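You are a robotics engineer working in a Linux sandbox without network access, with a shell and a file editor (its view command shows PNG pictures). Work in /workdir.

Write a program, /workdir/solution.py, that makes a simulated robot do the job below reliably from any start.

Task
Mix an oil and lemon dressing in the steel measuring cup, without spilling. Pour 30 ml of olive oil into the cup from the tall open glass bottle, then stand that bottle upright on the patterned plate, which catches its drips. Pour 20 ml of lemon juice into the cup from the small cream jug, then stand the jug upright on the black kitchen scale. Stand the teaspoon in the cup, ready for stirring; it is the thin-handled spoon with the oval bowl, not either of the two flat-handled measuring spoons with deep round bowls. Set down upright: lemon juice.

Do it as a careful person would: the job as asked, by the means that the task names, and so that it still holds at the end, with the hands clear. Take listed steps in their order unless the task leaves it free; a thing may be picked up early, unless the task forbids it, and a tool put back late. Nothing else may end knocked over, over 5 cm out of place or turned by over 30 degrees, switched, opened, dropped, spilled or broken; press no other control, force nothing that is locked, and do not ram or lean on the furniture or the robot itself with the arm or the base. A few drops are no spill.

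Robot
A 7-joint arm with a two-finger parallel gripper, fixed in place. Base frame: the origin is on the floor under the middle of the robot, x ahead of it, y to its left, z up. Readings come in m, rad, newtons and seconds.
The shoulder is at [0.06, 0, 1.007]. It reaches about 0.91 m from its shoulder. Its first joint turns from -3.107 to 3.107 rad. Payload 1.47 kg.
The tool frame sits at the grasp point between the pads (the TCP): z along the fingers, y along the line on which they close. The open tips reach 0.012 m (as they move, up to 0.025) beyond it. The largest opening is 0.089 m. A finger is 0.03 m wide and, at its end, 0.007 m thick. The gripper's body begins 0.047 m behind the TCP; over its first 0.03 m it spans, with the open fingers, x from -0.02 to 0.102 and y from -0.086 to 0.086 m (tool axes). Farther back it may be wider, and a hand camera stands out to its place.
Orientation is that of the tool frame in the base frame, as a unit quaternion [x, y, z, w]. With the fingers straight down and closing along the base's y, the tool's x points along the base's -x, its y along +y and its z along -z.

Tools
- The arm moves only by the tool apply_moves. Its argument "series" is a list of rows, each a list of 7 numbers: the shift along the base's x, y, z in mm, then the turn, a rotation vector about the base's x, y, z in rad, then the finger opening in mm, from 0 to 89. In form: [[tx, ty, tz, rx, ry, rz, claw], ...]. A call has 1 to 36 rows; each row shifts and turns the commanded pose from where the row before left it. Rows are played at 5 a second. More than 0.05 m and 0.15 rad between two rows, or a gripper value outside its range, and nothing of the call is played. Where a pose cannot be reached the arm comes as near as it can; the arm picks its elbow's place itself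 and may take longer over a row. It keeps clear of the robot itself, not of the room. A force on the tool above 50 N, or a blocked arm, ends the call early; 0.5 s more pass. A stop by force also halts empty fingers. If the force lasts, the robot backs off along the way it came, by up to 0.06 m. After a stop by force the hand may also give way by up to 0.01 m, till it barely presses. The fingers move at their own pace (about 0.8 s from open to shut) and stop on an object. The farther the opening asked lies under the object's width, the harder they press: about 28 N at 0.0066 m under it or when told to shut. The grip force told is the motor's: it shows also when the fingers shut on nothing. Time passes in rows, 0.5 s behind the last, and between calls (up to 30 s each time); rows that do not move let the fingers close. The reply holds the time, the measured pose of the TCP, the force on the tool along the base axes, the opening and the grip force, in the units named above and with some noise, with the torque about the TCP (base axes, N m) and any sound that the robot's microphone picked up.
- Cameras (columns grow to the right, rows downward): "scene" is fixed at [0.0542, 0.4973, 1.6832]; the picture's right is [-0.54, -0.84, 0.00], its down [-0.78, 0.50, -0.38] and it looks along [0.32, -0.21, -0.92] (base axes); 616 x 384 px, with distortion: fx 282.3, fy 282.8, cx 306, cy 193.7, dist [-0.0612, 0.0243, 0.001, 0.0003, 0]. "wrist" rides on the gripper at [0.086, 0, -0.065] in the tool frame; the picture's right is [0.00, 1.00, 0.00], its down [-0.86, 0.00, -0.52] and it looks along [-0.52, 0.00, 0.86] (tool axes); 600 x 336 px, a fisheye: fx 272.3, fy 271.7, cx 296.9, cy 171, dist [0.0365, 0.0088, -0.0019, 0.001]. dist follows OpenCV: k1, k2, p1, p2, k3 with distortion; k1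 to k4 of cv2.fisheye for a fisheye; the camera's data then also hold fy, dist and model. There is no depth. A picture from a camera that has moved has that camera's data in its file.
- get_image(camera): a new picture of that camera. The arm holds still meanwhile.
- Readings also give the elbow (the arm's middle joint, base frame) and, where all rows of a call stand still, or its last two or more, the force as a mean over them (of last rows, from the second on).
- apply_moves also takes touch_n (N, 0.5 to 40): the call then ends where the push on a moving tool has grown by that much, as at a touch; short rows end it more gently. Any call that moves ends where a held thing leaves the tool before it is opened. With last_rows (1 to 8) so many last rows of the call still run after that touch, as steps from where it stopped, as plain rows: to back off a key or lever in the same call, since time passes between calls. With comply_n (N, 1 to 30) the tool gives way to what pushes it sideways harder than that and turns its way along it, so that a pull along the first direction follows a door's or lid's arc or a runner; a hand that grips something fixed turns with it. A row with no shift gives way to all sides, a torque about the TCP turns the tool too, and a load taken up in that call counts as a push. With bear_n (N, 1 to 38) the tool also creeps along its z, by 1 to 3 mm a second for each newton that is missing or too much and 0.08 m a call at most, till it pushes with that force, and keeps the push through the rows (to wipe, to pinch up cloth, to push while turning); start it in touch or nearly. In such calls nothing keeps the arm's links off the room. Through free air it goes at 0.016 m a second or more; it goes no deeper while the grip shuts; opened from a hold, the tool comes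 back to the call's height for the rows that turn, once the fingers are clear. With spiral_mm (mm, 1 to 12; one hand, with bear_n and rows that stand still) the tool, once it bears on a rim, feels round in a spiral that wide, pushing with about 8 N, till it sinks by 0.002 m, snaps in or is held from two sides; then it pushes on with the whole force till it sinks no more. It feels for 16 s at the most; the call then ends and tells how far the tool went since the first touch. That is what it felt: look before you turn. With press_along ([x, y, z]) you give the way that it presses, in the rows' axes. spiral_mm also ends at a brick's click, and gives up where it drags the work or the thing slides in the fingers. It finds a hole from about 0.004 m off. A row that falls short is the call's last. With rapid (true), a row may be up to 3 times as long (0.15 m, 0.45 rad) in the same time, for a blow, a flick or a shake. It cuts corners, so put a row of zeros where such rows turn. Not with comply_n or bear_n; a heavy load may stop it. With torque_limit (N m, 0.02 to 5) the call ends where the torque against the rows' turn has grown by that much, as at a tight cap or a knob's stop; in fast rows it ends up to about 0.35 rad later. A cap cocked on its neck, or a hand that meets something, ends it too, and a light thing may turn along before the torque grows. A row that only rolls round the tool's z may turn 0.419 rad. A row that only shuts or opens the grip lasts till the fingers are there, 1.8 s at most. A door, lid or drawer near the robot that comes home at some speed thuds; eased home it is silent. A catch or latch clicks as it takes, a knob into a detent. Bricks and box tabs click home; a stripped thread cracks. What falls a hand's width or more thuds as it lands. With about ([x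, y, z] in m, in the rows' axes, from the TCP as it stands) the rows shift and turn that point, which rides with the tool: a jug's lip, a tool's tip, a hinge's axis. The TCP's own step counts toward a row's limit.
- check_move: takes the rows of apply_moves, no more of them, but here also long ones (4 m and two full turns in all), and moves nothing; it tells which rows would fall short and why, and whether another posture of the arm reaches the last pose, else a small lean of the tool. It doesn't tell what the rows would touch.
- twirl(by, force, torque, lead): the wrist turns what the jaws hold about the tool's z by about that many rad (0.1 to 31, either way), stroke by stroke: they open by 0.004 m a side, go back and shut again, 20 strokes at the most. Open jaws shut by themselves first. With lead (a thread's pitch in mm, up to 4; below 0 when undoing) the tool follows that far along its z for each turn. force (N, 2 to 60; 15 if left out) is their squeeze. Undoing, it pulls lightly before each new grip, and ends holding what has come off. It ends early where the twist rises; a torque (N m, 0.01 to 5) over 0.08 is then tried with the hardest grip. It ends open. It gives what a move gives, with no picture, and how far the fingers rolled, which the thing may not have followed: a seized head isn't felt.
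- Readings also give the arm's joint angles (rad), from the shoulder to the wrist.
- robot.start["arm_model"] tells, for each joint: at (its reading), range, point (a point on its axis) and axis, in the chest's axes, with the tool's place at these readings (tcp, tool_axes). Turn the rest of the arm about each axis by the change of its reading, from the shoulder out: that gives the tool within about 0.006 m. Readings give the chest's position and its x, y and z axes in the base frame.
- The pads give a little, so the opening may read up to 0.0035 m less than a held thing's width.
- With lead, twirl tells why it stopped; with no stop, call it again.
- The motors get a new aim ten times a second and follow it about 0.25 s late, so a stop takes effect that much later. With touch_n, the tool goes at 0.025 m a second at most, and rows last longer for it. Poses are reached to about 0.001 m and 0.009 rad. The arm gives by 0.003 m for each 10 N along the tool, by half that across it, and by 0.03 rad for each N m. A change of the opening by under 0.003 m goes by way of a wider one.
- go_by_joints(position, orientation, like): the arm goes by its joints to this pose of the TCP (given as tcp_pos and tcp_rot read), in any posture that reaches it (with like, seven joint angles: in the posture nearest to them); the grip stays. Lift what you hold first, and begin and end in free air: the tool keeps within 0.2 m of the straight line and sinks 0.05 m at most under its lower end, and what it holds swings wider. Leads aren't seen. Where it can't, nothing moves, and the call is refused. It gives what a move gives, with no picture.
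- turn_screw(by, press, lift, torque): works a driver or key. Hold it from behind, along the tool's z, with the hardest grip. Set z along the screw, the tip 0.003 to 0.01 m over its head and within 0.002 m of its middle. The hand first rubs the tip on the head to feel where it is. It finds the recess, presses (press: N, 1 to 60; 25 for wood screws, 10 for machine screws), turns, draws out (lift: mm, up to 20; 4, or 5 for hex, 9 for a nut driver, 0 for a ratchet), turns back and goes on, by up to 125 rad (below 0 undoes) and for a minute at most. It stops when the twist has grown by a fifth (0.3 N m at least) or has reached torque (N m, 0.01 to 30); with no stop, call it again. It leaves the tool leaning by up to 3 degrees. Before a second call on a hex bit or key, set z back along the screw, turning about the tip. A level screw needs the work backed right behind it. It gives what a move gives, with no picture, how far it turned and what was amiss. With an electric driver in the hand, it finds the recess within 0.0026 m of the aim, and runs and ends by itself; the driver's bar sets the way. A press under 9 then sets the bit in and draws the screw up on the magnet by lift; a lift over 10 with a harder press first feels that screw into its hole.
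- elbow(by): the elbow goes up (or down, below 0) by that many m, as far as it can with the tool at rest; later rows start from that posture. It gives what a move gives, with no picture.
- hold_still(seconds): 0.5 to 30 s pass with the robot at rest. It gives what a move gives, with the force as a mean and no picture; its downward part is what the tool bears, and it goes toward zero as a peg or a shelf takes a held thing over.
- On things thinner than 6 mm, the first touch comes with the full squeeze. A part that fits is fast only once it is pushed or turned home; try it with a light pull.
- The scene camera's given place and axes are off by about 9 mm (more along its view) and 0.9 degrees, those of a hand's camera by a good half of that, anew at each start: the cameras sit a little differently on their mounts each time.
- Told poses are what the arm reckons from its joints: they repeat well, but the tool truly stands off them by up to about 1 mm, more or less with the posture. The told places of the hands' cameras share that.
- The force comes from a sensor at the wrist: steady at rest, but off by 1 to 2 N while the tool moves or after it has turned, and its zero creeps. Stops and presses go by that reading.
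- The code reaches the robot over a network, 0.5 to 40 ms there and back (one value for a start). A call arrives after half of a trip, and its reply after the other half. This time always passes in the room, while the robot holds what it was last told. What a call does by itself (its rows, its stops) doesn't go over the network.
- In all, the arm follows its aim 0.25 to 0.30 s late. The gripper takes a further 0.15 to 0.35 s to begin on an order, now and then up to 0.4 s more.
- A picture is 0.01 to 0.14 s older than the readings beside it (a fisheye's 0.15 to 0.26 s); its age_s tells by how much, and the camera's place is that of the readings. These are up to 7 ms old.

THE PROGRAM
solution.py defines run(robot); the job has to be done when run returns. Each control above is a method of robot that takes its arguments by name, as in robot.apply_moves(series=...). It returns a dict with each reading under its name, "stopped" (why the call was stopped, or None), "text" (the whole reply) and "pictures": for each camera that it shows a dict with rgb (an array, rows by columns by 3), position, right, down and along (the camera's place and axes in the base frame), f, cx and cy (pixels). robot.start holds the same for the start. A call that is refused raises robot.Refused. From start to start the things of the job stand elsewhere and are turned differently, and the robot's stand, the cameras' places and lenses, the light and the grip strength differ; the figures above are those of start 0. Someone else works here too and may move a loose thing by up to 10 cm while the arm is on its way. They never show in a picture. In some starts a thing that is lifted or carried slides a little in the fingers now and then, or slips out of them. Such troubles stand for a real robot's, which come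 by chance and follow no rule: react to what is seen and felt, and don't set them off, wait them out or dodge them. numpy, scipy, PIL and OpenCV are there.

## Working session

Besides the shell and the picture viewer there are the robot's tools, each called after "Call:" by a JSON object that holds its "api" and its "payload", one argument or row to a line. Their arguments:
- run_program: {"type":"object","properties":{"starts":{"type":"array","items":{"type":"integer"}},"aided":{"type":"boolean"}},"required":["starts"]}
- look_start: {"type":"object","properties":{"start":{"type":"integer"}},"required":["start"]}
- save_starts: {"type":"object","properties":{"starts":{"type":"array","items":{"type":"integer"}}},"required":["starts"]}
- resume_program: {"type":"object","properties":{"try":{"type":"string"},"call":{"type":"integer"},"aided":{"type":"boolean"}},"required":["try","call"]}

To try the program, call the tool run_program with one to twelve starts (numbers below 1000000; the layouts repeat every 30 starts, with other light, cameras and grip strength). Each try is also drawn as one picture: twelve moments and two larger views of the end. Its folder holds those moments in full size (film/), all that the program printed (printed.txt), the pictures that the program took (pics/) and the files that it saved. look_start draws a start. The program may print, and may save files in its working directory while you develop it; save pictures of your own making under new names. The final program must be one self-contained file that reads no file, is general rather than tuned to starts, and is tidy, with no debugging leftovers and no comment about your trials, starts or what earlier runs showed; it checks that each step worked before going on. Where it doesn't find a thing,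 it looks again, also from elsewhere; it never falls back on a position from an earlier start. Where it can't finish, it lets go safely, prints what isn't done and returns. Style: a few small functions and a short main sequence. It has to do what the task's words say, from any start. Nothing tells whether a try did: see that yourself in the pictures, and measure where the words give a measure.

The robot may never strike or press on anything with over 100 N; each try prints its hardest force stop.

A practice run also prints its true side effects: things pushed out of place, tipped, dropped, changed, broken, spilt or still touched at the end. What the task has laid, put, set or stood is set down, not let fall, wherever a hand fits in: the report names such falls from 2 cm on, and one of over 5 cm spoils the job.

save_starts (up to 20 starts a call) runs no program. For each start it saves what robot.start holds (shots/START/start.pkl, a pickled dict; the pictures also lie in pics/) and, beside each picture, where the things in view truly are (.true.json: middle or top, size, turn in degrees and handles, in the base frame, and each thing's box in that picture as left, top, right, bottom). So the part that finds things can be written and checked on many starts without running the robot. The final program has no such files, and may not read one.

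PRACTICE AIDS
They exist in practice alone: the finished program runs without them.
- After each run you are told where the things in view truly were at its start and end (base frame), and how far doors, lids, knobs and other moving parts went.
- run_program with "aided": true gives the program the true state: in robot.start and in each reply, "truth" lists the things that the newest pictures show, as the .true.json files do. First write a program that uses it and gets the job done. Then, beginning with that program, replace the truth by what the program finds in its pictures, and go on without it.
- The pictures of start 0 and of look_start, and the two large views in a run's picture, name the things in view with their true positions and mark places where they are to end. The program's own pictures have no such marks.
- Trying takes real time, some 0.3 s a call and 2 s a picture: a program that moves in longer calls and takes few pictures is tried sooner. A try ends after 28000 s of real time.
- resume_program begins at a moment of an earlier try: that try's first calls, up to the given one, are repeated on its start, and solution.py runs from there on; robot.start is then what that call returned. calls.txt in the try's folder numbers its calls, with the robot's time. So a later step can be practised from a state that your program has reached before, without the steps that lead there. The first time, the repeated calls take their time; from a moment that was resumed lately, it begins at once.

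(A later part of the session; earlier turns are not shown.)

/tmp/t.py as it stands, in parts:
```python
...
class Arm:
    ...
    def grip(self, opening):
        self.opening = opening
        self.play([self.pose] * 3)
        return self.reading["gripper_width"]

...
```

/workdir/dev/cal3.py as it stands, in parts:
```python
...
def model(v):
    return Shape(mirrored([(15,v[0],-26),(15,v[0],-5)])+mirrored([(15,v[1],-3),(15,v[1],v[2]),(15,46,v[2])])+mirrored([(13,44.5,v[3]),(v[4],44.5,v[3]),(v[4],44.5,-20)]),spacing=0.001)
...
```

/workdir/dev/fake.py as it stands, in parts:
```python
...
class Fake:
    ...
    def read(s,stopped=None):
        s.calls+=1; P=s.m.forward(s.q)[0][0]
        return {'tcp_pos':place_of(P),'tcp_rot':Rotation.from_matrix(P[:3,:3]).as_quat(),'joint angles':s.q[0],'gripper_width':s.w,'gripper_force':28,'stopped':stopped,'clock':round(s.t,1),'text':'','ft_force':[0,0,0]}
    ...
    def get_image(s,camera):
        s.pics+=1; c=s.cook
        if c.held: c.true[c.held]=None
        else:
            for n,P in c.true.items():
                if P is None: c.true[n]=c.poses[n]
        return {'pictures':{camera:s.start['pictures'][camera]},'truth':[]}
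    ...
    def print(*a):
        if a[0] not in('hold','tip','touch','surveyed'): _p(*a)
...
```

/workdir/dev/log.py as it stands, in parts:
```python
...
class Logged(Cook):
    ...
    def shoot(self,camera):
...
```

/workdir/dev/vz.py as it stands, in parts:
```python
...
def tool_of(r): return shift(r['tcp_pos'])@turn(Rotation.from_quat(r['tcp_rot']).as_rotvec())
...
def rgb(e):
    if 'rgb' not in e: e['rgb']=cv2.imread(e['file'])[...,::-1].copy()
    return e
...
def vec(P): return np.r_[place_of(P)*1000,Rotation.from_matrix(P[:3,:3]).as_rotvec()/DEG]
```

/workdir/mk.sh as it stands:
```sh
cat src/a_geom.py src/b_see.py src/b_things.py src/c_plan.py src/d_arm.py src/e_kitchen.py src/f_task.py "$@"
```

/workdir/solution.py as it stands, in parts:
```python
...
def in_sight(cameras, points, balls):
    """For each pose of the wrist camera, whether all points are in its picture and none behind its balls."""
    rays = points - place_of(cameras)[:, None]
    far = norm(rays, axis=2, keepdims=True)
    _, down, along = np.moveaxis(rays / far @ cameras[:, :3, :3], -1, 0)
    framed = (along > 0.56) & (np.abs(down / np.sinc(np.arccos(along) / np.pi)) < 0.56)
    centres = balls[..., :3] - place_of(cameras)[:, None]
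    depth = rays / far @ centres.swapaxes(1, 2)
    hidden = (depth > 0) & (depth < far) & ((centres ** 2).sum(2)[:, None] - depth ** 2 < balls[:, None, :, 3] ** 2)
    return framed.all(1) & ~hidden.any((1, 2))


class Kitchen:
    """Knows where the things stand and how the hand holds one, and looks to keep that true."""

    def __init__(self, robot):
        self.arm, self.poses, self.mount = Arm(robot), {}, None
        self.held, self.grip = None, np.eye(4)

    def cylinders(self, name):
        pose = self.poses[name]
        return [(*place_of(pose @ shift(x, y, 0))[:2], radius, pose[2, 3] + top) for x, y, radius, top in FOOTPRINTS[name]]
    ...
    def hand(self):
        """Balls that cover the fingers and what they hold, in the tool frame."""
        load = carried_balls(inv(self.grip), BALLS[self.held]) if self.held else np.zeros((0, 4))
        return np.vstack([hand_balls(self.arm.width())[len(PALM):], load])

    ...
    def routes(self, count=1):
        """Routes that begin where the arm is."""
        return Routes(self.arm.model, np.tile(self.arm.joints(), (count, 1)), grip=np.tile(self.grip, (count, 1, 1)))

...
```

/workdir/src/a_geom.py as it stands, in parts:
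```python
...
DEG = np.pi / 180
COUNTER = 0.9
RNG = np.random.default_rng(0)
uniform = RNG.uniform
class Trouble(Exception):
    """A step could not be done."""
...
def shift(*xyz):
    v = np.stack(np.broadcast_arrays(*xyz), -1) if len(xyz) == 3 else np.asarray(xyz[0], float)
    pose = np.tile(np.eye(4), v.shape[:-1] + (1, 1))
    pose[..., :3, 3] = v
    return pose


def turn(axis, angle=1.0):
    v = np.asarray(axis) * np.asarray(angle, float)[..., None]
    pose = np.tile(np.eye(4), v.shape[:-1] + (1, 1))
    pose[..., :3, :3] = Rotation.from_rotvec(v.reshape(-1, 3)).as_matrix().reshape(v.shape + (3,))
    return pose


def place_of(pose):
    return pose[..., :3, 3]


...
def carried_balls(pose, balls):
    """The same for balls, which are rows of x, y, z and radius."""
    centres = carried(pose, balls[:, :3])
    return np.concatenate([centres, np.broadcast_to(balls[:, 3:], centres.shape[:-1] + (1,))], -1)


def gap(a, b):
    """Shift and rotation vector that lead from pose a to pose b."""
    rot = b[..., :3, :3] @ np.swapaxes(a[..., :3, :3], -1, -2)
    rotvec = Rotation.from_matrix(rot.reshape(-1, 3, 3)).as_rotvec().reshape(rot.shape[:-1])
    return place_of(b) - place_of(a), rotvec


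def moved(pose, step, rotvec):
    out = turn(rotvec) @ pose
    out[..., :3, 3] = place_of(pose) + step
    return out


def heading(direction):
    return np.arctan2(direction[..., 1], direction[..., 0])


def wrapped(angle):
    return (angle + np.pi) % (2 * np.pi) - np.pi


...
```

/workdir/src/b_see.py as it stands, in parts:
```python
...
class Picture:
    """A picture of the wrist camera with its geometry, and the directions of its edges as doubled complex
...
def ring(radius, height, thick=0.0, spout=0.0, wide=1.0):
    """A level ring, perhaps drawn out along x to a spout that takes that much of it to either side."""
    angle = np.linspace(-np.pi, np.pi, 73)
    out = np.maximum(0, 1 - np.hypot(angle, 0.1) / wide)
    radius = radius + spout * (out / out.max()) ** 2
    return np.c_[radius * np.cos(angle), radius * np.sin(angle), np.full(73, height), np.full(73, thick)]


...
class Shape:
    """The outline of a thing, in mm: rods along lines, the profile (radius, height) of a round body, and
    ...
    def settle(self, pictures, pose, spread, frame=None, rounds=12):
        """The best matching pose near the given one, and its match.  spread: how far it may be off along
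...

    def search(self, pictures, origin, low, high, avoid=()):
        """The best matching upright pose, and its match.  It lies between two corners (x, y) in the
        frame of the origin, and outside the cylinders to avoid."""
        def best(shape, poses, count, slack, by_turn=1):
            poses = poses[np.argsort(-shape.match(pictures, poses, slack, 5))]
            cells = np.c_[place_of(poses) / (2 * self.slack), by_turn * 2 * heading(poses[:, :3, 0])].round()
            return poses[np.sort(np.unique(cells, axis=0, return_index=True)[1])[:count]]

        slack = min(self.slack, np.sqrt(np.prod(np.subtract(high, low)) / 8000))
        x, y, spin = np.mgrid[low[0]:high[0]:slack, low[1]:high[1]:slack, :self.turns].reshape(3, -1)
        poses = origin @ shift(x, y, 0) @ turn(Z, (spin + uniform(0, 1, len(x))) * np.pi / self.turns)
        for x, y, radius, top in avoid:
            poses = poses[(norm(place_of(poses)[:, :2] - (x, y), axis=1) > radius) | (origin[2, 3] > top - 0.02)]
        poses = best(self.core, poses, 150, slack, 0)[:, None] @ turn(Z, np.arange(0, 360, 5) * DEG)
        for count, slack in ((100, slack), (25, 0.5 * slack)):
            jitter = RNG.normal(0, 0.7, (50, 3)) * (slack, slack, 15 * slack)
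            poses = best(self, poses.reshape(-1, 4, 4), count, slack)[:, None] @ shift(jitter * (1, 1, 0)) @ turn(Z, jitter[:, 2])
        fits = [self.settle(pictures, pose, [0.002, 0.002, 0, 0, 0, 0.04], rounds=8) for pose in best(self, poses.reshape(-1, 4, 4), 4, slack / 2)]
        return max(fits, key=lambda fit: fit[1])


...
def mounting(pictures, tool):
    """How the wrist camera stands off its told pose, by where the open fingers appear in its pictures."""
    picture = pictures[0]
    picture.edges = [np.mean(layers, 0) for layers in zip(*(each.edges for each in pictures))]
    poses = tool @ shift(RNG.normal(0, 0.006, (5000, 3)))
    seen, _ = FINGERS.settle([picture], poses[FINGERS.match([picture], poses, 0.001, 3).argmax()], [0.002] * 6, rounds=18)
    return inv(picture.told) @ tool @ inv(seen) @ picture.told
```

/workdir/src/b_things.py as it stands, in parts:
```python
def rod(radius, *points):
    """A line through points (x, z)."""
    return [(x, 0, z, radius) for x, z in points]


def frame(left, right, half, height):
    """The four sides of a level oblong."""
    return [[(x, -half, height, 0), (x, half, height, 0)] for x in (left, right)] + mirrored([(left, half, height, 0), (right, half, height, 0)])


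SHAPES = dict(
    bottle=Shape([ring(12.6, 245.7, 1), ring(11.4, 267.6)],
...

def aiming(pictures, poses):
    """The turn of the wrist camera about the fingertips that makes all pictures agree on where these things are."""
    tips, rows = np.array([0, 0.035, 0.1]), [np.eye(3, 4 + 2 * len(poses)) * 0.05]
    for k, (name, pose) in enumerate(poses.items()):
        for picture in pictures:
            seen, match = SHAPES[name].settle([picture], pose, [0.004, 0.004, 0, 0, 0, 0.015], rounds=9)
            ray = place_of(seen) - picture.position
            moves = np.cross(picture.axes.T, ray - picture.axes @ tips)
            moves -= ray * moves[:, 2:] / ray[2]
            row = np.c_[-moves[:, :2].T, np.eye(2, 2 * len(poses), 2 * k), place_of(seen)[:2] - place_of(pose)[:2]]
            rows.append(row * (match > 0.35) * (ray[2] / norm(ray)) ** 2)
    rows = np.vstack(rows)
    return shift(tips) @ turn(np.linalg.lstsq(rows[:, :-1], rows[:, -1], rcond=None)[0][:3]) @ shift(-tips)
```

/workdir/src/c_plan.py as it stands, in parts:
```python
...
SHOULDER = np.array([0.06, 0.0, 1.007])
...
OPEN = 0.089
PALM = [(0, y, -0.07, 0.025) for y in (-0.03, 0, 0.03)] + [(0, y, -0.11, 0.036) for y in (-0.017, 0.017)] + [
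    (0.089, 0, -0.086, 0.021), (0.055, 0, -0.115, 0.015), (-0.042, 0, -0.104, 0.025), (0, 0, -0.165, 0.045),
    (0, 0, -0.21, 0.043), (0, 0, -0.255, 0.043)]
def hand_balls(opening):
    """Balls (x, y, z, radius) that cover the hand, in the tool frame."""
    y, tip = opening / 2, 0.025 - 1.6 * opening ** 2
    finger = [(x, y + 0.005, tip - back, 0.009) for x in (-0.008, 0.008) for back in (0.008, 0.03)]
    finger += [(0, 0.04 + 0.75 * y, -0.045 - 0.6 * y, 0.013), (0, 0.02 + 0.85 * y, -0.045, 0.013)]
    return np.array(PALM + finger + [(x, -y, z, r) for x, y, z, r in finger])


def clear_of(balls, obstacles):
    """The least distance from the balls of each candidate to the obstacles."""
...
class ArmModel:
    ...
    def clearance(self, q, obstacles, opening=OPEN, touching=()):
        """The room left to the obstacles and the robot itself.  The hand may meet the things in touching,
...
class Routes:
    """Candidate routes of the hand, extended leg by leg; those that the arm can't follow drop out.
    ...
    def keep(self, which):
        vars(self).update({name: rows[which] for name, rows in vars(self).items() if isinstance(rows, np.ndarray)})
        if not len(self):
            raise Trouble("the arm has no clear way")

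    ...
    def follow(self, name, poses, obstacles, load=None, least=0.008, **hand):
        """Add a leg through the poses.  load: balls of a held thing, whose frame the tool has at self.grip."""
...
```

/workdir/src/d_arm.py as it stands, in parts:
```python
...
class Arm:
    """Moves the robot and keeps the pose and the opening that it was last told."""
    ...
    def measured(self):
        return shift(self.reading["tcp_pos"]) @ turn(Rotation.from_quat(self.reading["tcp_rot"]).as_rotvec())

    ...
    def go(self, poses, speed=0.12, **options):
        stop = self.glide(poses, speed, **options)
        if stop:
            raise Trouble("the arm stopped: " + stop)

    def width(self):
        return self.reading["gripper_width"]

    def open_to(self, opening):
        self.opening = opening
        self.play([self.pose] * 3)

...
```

```bash
cd /workdir && cp -r src src_old1 && python3 - <<'E'
import re
s=open('src/b_see.py').read()
s=s.replace('''        frame of the origin, and outside the cylinders to avoid."""''','''        frame of the origin, and outside the circles (x, y, radius) to avoid."""''')
s=s.replace('''        for x, y, radius, top in avoid:
            poses = poses[(norm(place_of(poses)[:, :2] - (x, y), axis=1) > radius) | (origin[2, 3] > top - 0.02)]
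''','''        for x, y, radius in avoid:
            poses = poses[norm(place_of(poses)[:, :2] - (x, y), axis=1) > radius]
''')
s=s.replace('''    def search(self, pictures, origin''','''    def pick(self, pictures, poses, slack, spread, middle=np.eye(4)):
        """The best matching pose near any of the given ones, and its match.  It turns about the middle."""
        best = poses[np.argsort(-self.match(pictures, poses, slack, 2))[:4]]
        return max((self.settle(pictures, pose, spread, pose @ middle, 9) for pose in best), key=lambda fit: fit[1])

    def search(self, pictures, origin''')
s=s.lstrip('\n')
open('src/b_see.py','w').write(s)
s=open('src/a_geom.py').read().rstrip('\n')+'\n\n\n'; open('src/a_geom.py','w').write(s)
s=open('src/b_things.py').read()
a=s.index('SHAPES = dict('); b=s.index('def aiming')
s=s[:a]+'''SPOON_HANDLE = [(-23, 0, 12.5, 2.3), (-44, 0, 11, 1.8), (-79, 0, 6.9, 3.2), (-115, 0, 3.2, 4.2)]
SHAPES = dict(      # in the order in which they are looked for
    scale=Shape(frame(-108.8, 108.8, 84, 16) + frame(-97.8, -72.9, 30.3, 18), spacing=0.005, slack=0.012, turns=8),
    bowl=Shape([ring(116.3, 91.8)], spacing=0.006, slack=0.008),
    plate=Shape([ring(114.6, 20.3), ring(79.4, 14.8), ring(64.9, 4.5)], spacing=0.006, slack=0.008),
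    jug=Shape([ring(29.4, 98.5, 1.1, 7.5, 0.76), rod(5.7, (-32, 84), (-50, 86), (-64, 79), (-71.6, 65), (-66, 48), (-53, 33), (-40, 26))],
              [(28.8, 0), (31.1, 8), (34.8, 20), (37.6, 35), (35, 52), (32.2, 66), (30.4, 80)]),
    cup=Shape([ring(42.4, 64.4, 0.75, 5.6, 0.6), rod(1.15, (-43, 60), (-58, 59.4), (-65.4, 54), (-71, 35))], [(23.7, 0), (25.7, 2), (34.6, 31), (40.7, 60)]),
    salt=Shape([ring(42.4, 45, 1.8)], [(40, 0), (43, 4), (43.3, 40)]),
    bottle=Shape([ring(12.6, 245.7, 1), ring(11.4, 267.6)],
                 [(27, 0), (31.2, 5), (31.2, 166), (29, 175), (24, 185), (18.8, 195), (13.6, 205), (12.5, 215), (12.5, 240)], spacing=0.003),
    spoon=Shape([ring(14, 7.4) * (1.6, 1, 1, 1), SPOON_HANDLE],
                bare=[[(45, 0, 0, 2), (28, 0, 0, 2)], [(-25, 0, 0, 13), (-110, 0, 0, 14)], [(20, 0, 0, 23), (-20, 0, 0, 23)]],
                spacing=0.001, slack=0.004, core=Shape([ring(17, 7)], spacing=0.0012)))
CLOSE_UPS = dict(   # what shows of a thing in the hand, or right before it
    bottle=Shape([ring(12.9, 245.7, 1.4)], [(31.1, 110), (31.1, 166), (30.7, 170), (29.2, 175), (24, 185), (18.65, 195), (13.75, 205),
                                            (12.6, 210), (12.1, 220), (12.1, 240)], spacing=0.0012),
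    jug=Shape([ring(29.4, 98.6, 1.05, 8.5, 0.75), rod(5.9, (-42, 88.3), (-52, 85.9), (-63.8, 79), (-69.5, 68), (-68.4, 55))], spacing=0.001),
    cup=Shape([ring(42.4, 64, 1.0, 5.6, 0.6)], spacing=0.0005),
    spoon=Shape([SPOON_HANDLE], spacing=0.0007))


'''+s[b:].rstrip('\n')+'\n\n\n'
open('src/b_things.py','w').write(s)
s=open('src/c_plan.py').read().rstrip('\n')+'\n'; open('src/c_plan.py','w').write(s)
s=open('src/d_arm.py').read().rstrip('\n')+'\n'; open('src/d_arm.py','w').write(s)
E
cat > src/e_kitchen.py <<'E'


# ---------------------------------------------------------------- what stands where

CAMERA = shift(0.0864, 0, -0.0642) @ turn(Y, -31.1 * DEG) @ turn(Z, np.pi / 2)
LOW_THINGS = (0, 0, 2, COUNTER + 0.015)
ANYTHING = [(*place_of(shift(SHOULDER) @ turn(Z, a) @ shift(0.52, 0, 0))[:2], 0.3, 1.17) for a in np.arange(-100, 101, 20) * DEG]
WITHIN_REACH, BEFORE_THE_SCALE, NEARBY = ((-0.1, -1), (1.05, 1)), ((-0.7, -0.65), (0.05, 0.5)), ((-0.13, -0.13), (0.13, 0.13))
FOOTPRINTS = dict(      # upright cylinders: x and y in the thing's frame, radius, top
    bottle=[(0, 0, 0.033, 0.268)], cup=[(0, 0, 0.044, 0.065), (-0.056, 0, 0.013, 0.062)],
    jug=[(0, 0, 0.04, 0.1), (-0.048, 0, 0.012, 0.092), (-0.066, 0, 0.012, 0.088)], plate=[(0, 0, 0.115, 0.021)],
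    scale=[(x, y, 0.052, 0.02) for x in (-0.064, 0, 0.064) for y in (-0.04, 0.04)],
    spoon=[], salt=[(0, 0, 0.044, 0.046)], bowl=[(0, 0, 0.12, 0.095)])
BALLS = dict(
    bottle=np.array([(0, 0, z, 0.034) for z in (0.025, 0.06, 0.095, 0.13, 0.165)] + [(0, 0, z, 0.015) for z in (0.21, 0.235, 0.257)]),
    jug=np.array([(0, 0, 0.036, 0.038), (0, 0, 0.072, 0.03), (0.028, 0, 0.094, 0.01), (-0.052, 0, 0.055, 0.028)]),
    spoon=np.array([(0.007, 0, 0.007, 0.016), (-0.028, 0, 0.01, 0.008), (-0.058, 0, 0.01, 0.006), (-0.108, 0, 0.004, 0.007)]))
WIDTHS = dict(bottle=0.063, jug=0.074, spoon=0.007)
PLAY = dict(            # how far a vessel can move in the fingers: along its axis, and in turns about x, y and z
    bottle=np.array([(-0.05, -0.22, 0, 0), (0.002, 0.22, 0, 0)]), jug=np.array([(-0.018, -0.3, -0.04, -0.1), (0.001, 0.3, 0.14, 0.1)]))
LEAST_MATCH = dict(scale=0.33, bowl=0.3, plate=0.28, jug=0.25, cup=0.3, salt=0.3, bottle=0.28, spoon=0.25)


def in_sight(cameras, points, balls):
    """For each pose of the wrist camera, whether all points are in its picture and none behind its balls."""
    rays = points - place_of(cameras)[:, None]
    far = norm(rays, axis=2, keepdims=True)
    _, down, along = np.moveaxis(rays / far @ cameras[:, :3, :3], -1, 0)
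    framed = (along > 0.56) & (np.abs(down / np.sinc(np.arccos(along) / np.pi)) < 0.56)
    centres = balls[..., :3] - place_of(cameras)[:, None]
    depth = rays / far @ centres.swapaxes(1, 2)
    hidden = (depth > 0) & (depth < far) & ((centres ** 2).sum(2)[:, None] - depth ** 2 < balls[:, None, :, 3] ** 2)
    return framed.all(1) & ~hidden.any((1, 2))


class Kitchen:
    """Knows where the things stand and how the hand holds one, and looks to keep that true."""

    def __init__(self, robot):
        self.arm, self.poses, self.mount = Arm(robot), {}, None
        self.held, self.firm, self.span = None, True, OPEN
        self.grip = self.first_grip = np.eye(4)         # the tool's pose in the frame of the held thing

    def cylinders(self, name):
        pose = self.poses[name]
        return [(*place_of(pose @ shift(x, y, 0))[:2], radius, pose[2, 3] + top) for x, y, radius, top in FOOTPRINTS[name]]

    def obstacles(self, *but):
        return [LOW_THINGS] + [each for name in self.poses if name not in (self.held, *but) for each in self.cylinders(name)]

    def hand(self):
        """Balls that cover the fingers and what they hold, in the tool frame."""
        load = carried_balls(inv(self.grip), BALLS[self.held]) if self.held else np.zeros((0, 4))
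        return np.vstack([hand_balls(self.arm.width())[len(PALM):], load])

    def look(self):
        """A picture from where the hand is.  It also tells how the hand holds what it holds."""
        data = self.arm.shoot()
        if self.held and self.arm.width() < 0.4 * WIDTHS[self.held]:
            name, self.held = self.held, None
            raise Trouble(f"the {name} slipped out of the fingers")
        if self.held in PLAY:
            self.check_hold(Picture(data, self.mount))
        return Picture(data, self.mount, carried_balls(self.arm.pose, self.hand()))

    def note_hold(self, name):
        """Note how the fingers have closed on a thing."""
        self.held, self.firm, self.span = name, True, self.arm.width()
        if name == "jug":
            picture, tool = Picture(self.arm.shoot(), self.mount), self.arm.measured()
            self.grip = inv(CLOSE_UPS[name].settle([picture], tool @ inv(self.grip), [0.001, 0.001, 0.0005, 0.002, 0.002, 0.02])[0]) @ tool
        self.first_grip = self.grip

    def check_hold(self, picture):
        """Follow a vessel that slides or pivots in the fingers."""
        shape, tool, play = CLOSE_UPS[self.held], self.arm.measured(), PLAY[self.held]
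        middle, change = shift(0, 0, self.first_grip[2, 3]), uniform(*play, (3000, 4))
        poses = tool @ inv(self.first_grip) @ middle @ turn(change[:, 1:]) @ shift(0, 0, change[:, 0]) @ inv(middle)
        pose, match = shape.pick([picture], poses, 0.0004, [0.0003, 0.0003, 0.001, *(0.015 * (play[1, 1:] > 0))], middle)
        still = shape.settle([picture], tool @ inv(self.grip), [0.0003, 0.0003, 0.0003, 0, 0, 0], rounds=4)[1]
        if match > 0.33 and (match > still + 0.08 or abs(self.arm.width() - self.span) > 0.0003):
            self.grip, self.span = inv(pose) @ tool, self.arm.width()
        self.firm = max(match, still) > 0.33 and self.grip[2, 3] - self.first_grip[2, 3] < dict(bottle=0.028, jug=0.017)[self.held]

    def find(self, name, pictures, origin=None, area=NEARBY):
        """Search an area for a thing, near its last place unless told otherwise.  Tells whether it is there."""
        shape, origin = SHAPES[name], self.poses[name] if origin is None else origin
        beside = [other for other, pose in self.poses.items() if other not in (name, self.held) and abs(pose[2, 3] - origin[2, 3]) < 0.002]
        fits = [shape.search(pictures, origin, *area, [(x, y, radius + 0.015) for other in beside for x, y, radius, _ in self.cylinders(other)])]
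        if name in self.poses:
            fits.append(shape.settle(pictures, self.poses[name], [0.003, 0.003, 0, 0, 0, 0.04]))
        pose, match = max(fits, key=lambda fit: fit[1])
        if match < LEAST_MATCH[name]:
            return False
        spin = wrapped(heading(origin[:3, 0]) - heading(pose[:3, 0]))
        alike = dict(scale=np.pi * (abs(spin) > np.pi / 2), bottle=spin).get(name, 0)
        self.poses[name] = pose @ turn(Z, alike)
        return True

    def locate(self, name):
        """Look where a thing is now.  Tells how far that is from where it was taken to be."""
        before = self.poses[name] @ shift(-0.06 * (name in ("jug", "spoon")), 0, 0)
        if not self.find(name, [self.look()]):
            raise Trouble(f"the {name} is not to be seen where it was")
        return norm(gap(before, self.poses[name] @ shift(-0.06 * (name in ("jug", "spoon")), 0, 0))[0])

    def rise(self):
        """Take the hand up above everything, drawing it in as far as its reach needs."""
        routes, pose = self.routes(60), self.arm.pose
        routes.cost = np.linspace(0, 0.5, 60)
        step = routes.cost[:, None] * (SHOULDER - place_of(pose)) * (1, 1, 0) + Z * max(0, 1.27 - pose[2, 3])
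        least = min(0, self.arm.model.clearance(routes.q[:1], self.obstacles())[0]) - 0.005
        routes.follow("up", [shift(step * (0.2, 0.2, 0.5)) @ pose, shift(step) @ pose], self.obstacles(), least=least)
        self.arm.go(routes.best().up[0], 0.16)

    def survey(self):
        """Look over the counter from above, each time from other places, and find everything on it."""
        arm, views, first = self.arm, [], self.mount is None
        self.rise()
        aside = 0 if first else uniform(-10, 10)
        sweep = [((azimuth + aside) * DEG, -0.4, 0, 1.75, 0, 1.5 if azimuth % 40 else 1.2, 0) for azimuth in range(-80, 81, 20)]
        for joints in sweep if arm.joints()[0] < 0 else sweep[::-1]:
            arm.swing(np.array(joints), ANYTHING + [LOW_THINGS])
            views.append((arm.shoot(), carried_balls(arm.pose, self.hand())))
        if first:
            self.mount = mounting([Picture(data) for data, _ in views], arm.measured() @ inv(Picture(views[-1][0]).told) @ Picture(views[0][0]).told)
        self.identify(views, first)

    def identify(self, views, first):
        pictures = [Picture(data, self.mount, balls) for data, balls in views]
        for name in SHAPES:
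            anywhere = (self.poses["scale"], BEFORE_THE_SCALE) if name != "scale" else (shift(0, 0, COUNTER), WITHIN_REACH)
            found = name in self.poses and self.find(name, pictures) or self.find(name, pictures, *anywhere)
            if not found and name not in ("bowl", "salt", *self.poses):
                raise Trouble(f"the {name} is nowhere to be seen")
            if first and name == "plate":
                self.mount = self.mount @ aiming(pictures, self.poses)
                pictures = [Picture(data, self.mount, balls) for data, balls in views]

    def routes(self, count=1):
        """Routes that begin where the arm is."""
        return Routes(self.arm.model, np.tile(self.arm.joints(), (count, 1)), grip=np.tile(self.grip, (count, 1, 1)))

    def viewpoints(self, name, radius, elevation, distance, tilt, lowest=0.008, count=40000):
        """Routes to poses from which the camera sees a level circle on a thing past the held one, which leans
        by tilt at the most and stays that much above the counter."""
        begin, target = self.arm.pose, place_of(self.poses[name]) + 0.03 * Z
        swing = heading(target - SHOULDER) - heading(place_of(begin) - SHOULDER)
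        poses = turn(Z, RNG.normal(swing * uniform(0, 1, count), 0.6)) @ turn(RNG.normal(0, 0.4, (count, 3))) @ begin
        rays = (poses @ CAMERA @ turn(np.c_[uniform(-0.2, 0.45, count), uniform(-0.85, 0.85, count), np.zeros(count)]))[:, :3, 2]
        far, steep = uniform(*distance, count), np.arcsin(-rays[:, 2]) / DEG
        poses[:, :3, 3] += target - rays * far[:, None] - place_of(poses @ CAMERA)
        fit = ((poses @ inv(self.grip))[:, 2, 2] > np.cos(tilt * DEG)) & (steep > elevation[0]) & (steep < elevation[1])
        poses, far, balls = poses[fit], far[fit], carried_balls(poses[fit], self.hand())
        routes = self.routes(len(poses))
        step, rotvec = gap(begin, poses)
        bow = norm(step, axis=1, keepdims=True) * uniform(0, 0.8, (len(poses), 1))
        routes.via = moved(begin, step / 2 + bow * (place_of(begin) + step / 2 - SHOULDER), rotvec / 2)
        routes.goal, routes.cost = poses, 1.3 * np.log(far) + bow[:, 0] + 0.5 * norm(np.hstack([step, rotvec]), axis=1)
        routes.keep(in_sight(poses @ CAMERA, target + ring(radius, 0)[::6, :3] / 1000, balls) & (clear_of(balls, [LOW_THINGS]) > lowest))
        routes.best(700)
        routes.follow("look", [routes.via, routes.goal], self.obstacles(), BALLS[self.held], opening=self.arm.width())
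        return routes
E
python3 - <<'E'
s=open('/workdir/src/d_arm.py').read()
s=s.replace('''    def open_to(self''','''    def shoot(self):
        """What the wrist camera shows once the hand has come to rest."""
        time.sleep(0.4)
        self.reading = {**self.reading, **self.robot.get_image(camera="wrist")}
        return self.reading["pictures"]["wrist"]

    def open_to(self''')
open('/workdir/src/d_arm.py','w').write(s)
E
cat > /tmp/c.py <<'E'
exec(open('/workdir/dev/vz.py').read())
DB=pickle.load(open('dev/db.pkl','rb'))
for d in list(DB)[-6:]:
    e=rgb(DB[d][0]); print(d,vec(inv(CAMERA)@inv(tool_of(e['read']))@Picture(e).told).round(2),e['f'],e['dist'])
E
python3 /tmp/c.py
```

```text
014_start23 [-0.63  0.48  0.77  0.02  0.    0.08] 272.3 [ 0.0365  0.0088 -0.0019  0.001 ]
014_start24 [ 0.23  0.72 -0.15  0.09 -0.05  0.05] 272.3 [ 0.0365  0.0088 -0.0019  0.001 ]
014_start25 [-0.37 -0.24  0.2  -0.1  -0.06 -0.02] 272.3 [ 0.0365  0.0088 -0.0019  0.001 ]
014_start26 [ 0.37  0.3   0.06 -0.01  0.08  0.07] 272.3 [ 0.0365  0.0088 -0.0019  0.001 ]
014_start27 [ 0.28  0.86 -0.06 -0.09  0.01 -0.03] 272.3 [ 0.0365  0.0088 -0.0019  0.001 ]
014_start29 [ 0.06  0.71 -0.14  0.04  0.01 -0.14] 272.3 [ 0.0365  0.0088 -0.0019  0.001 ]
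```

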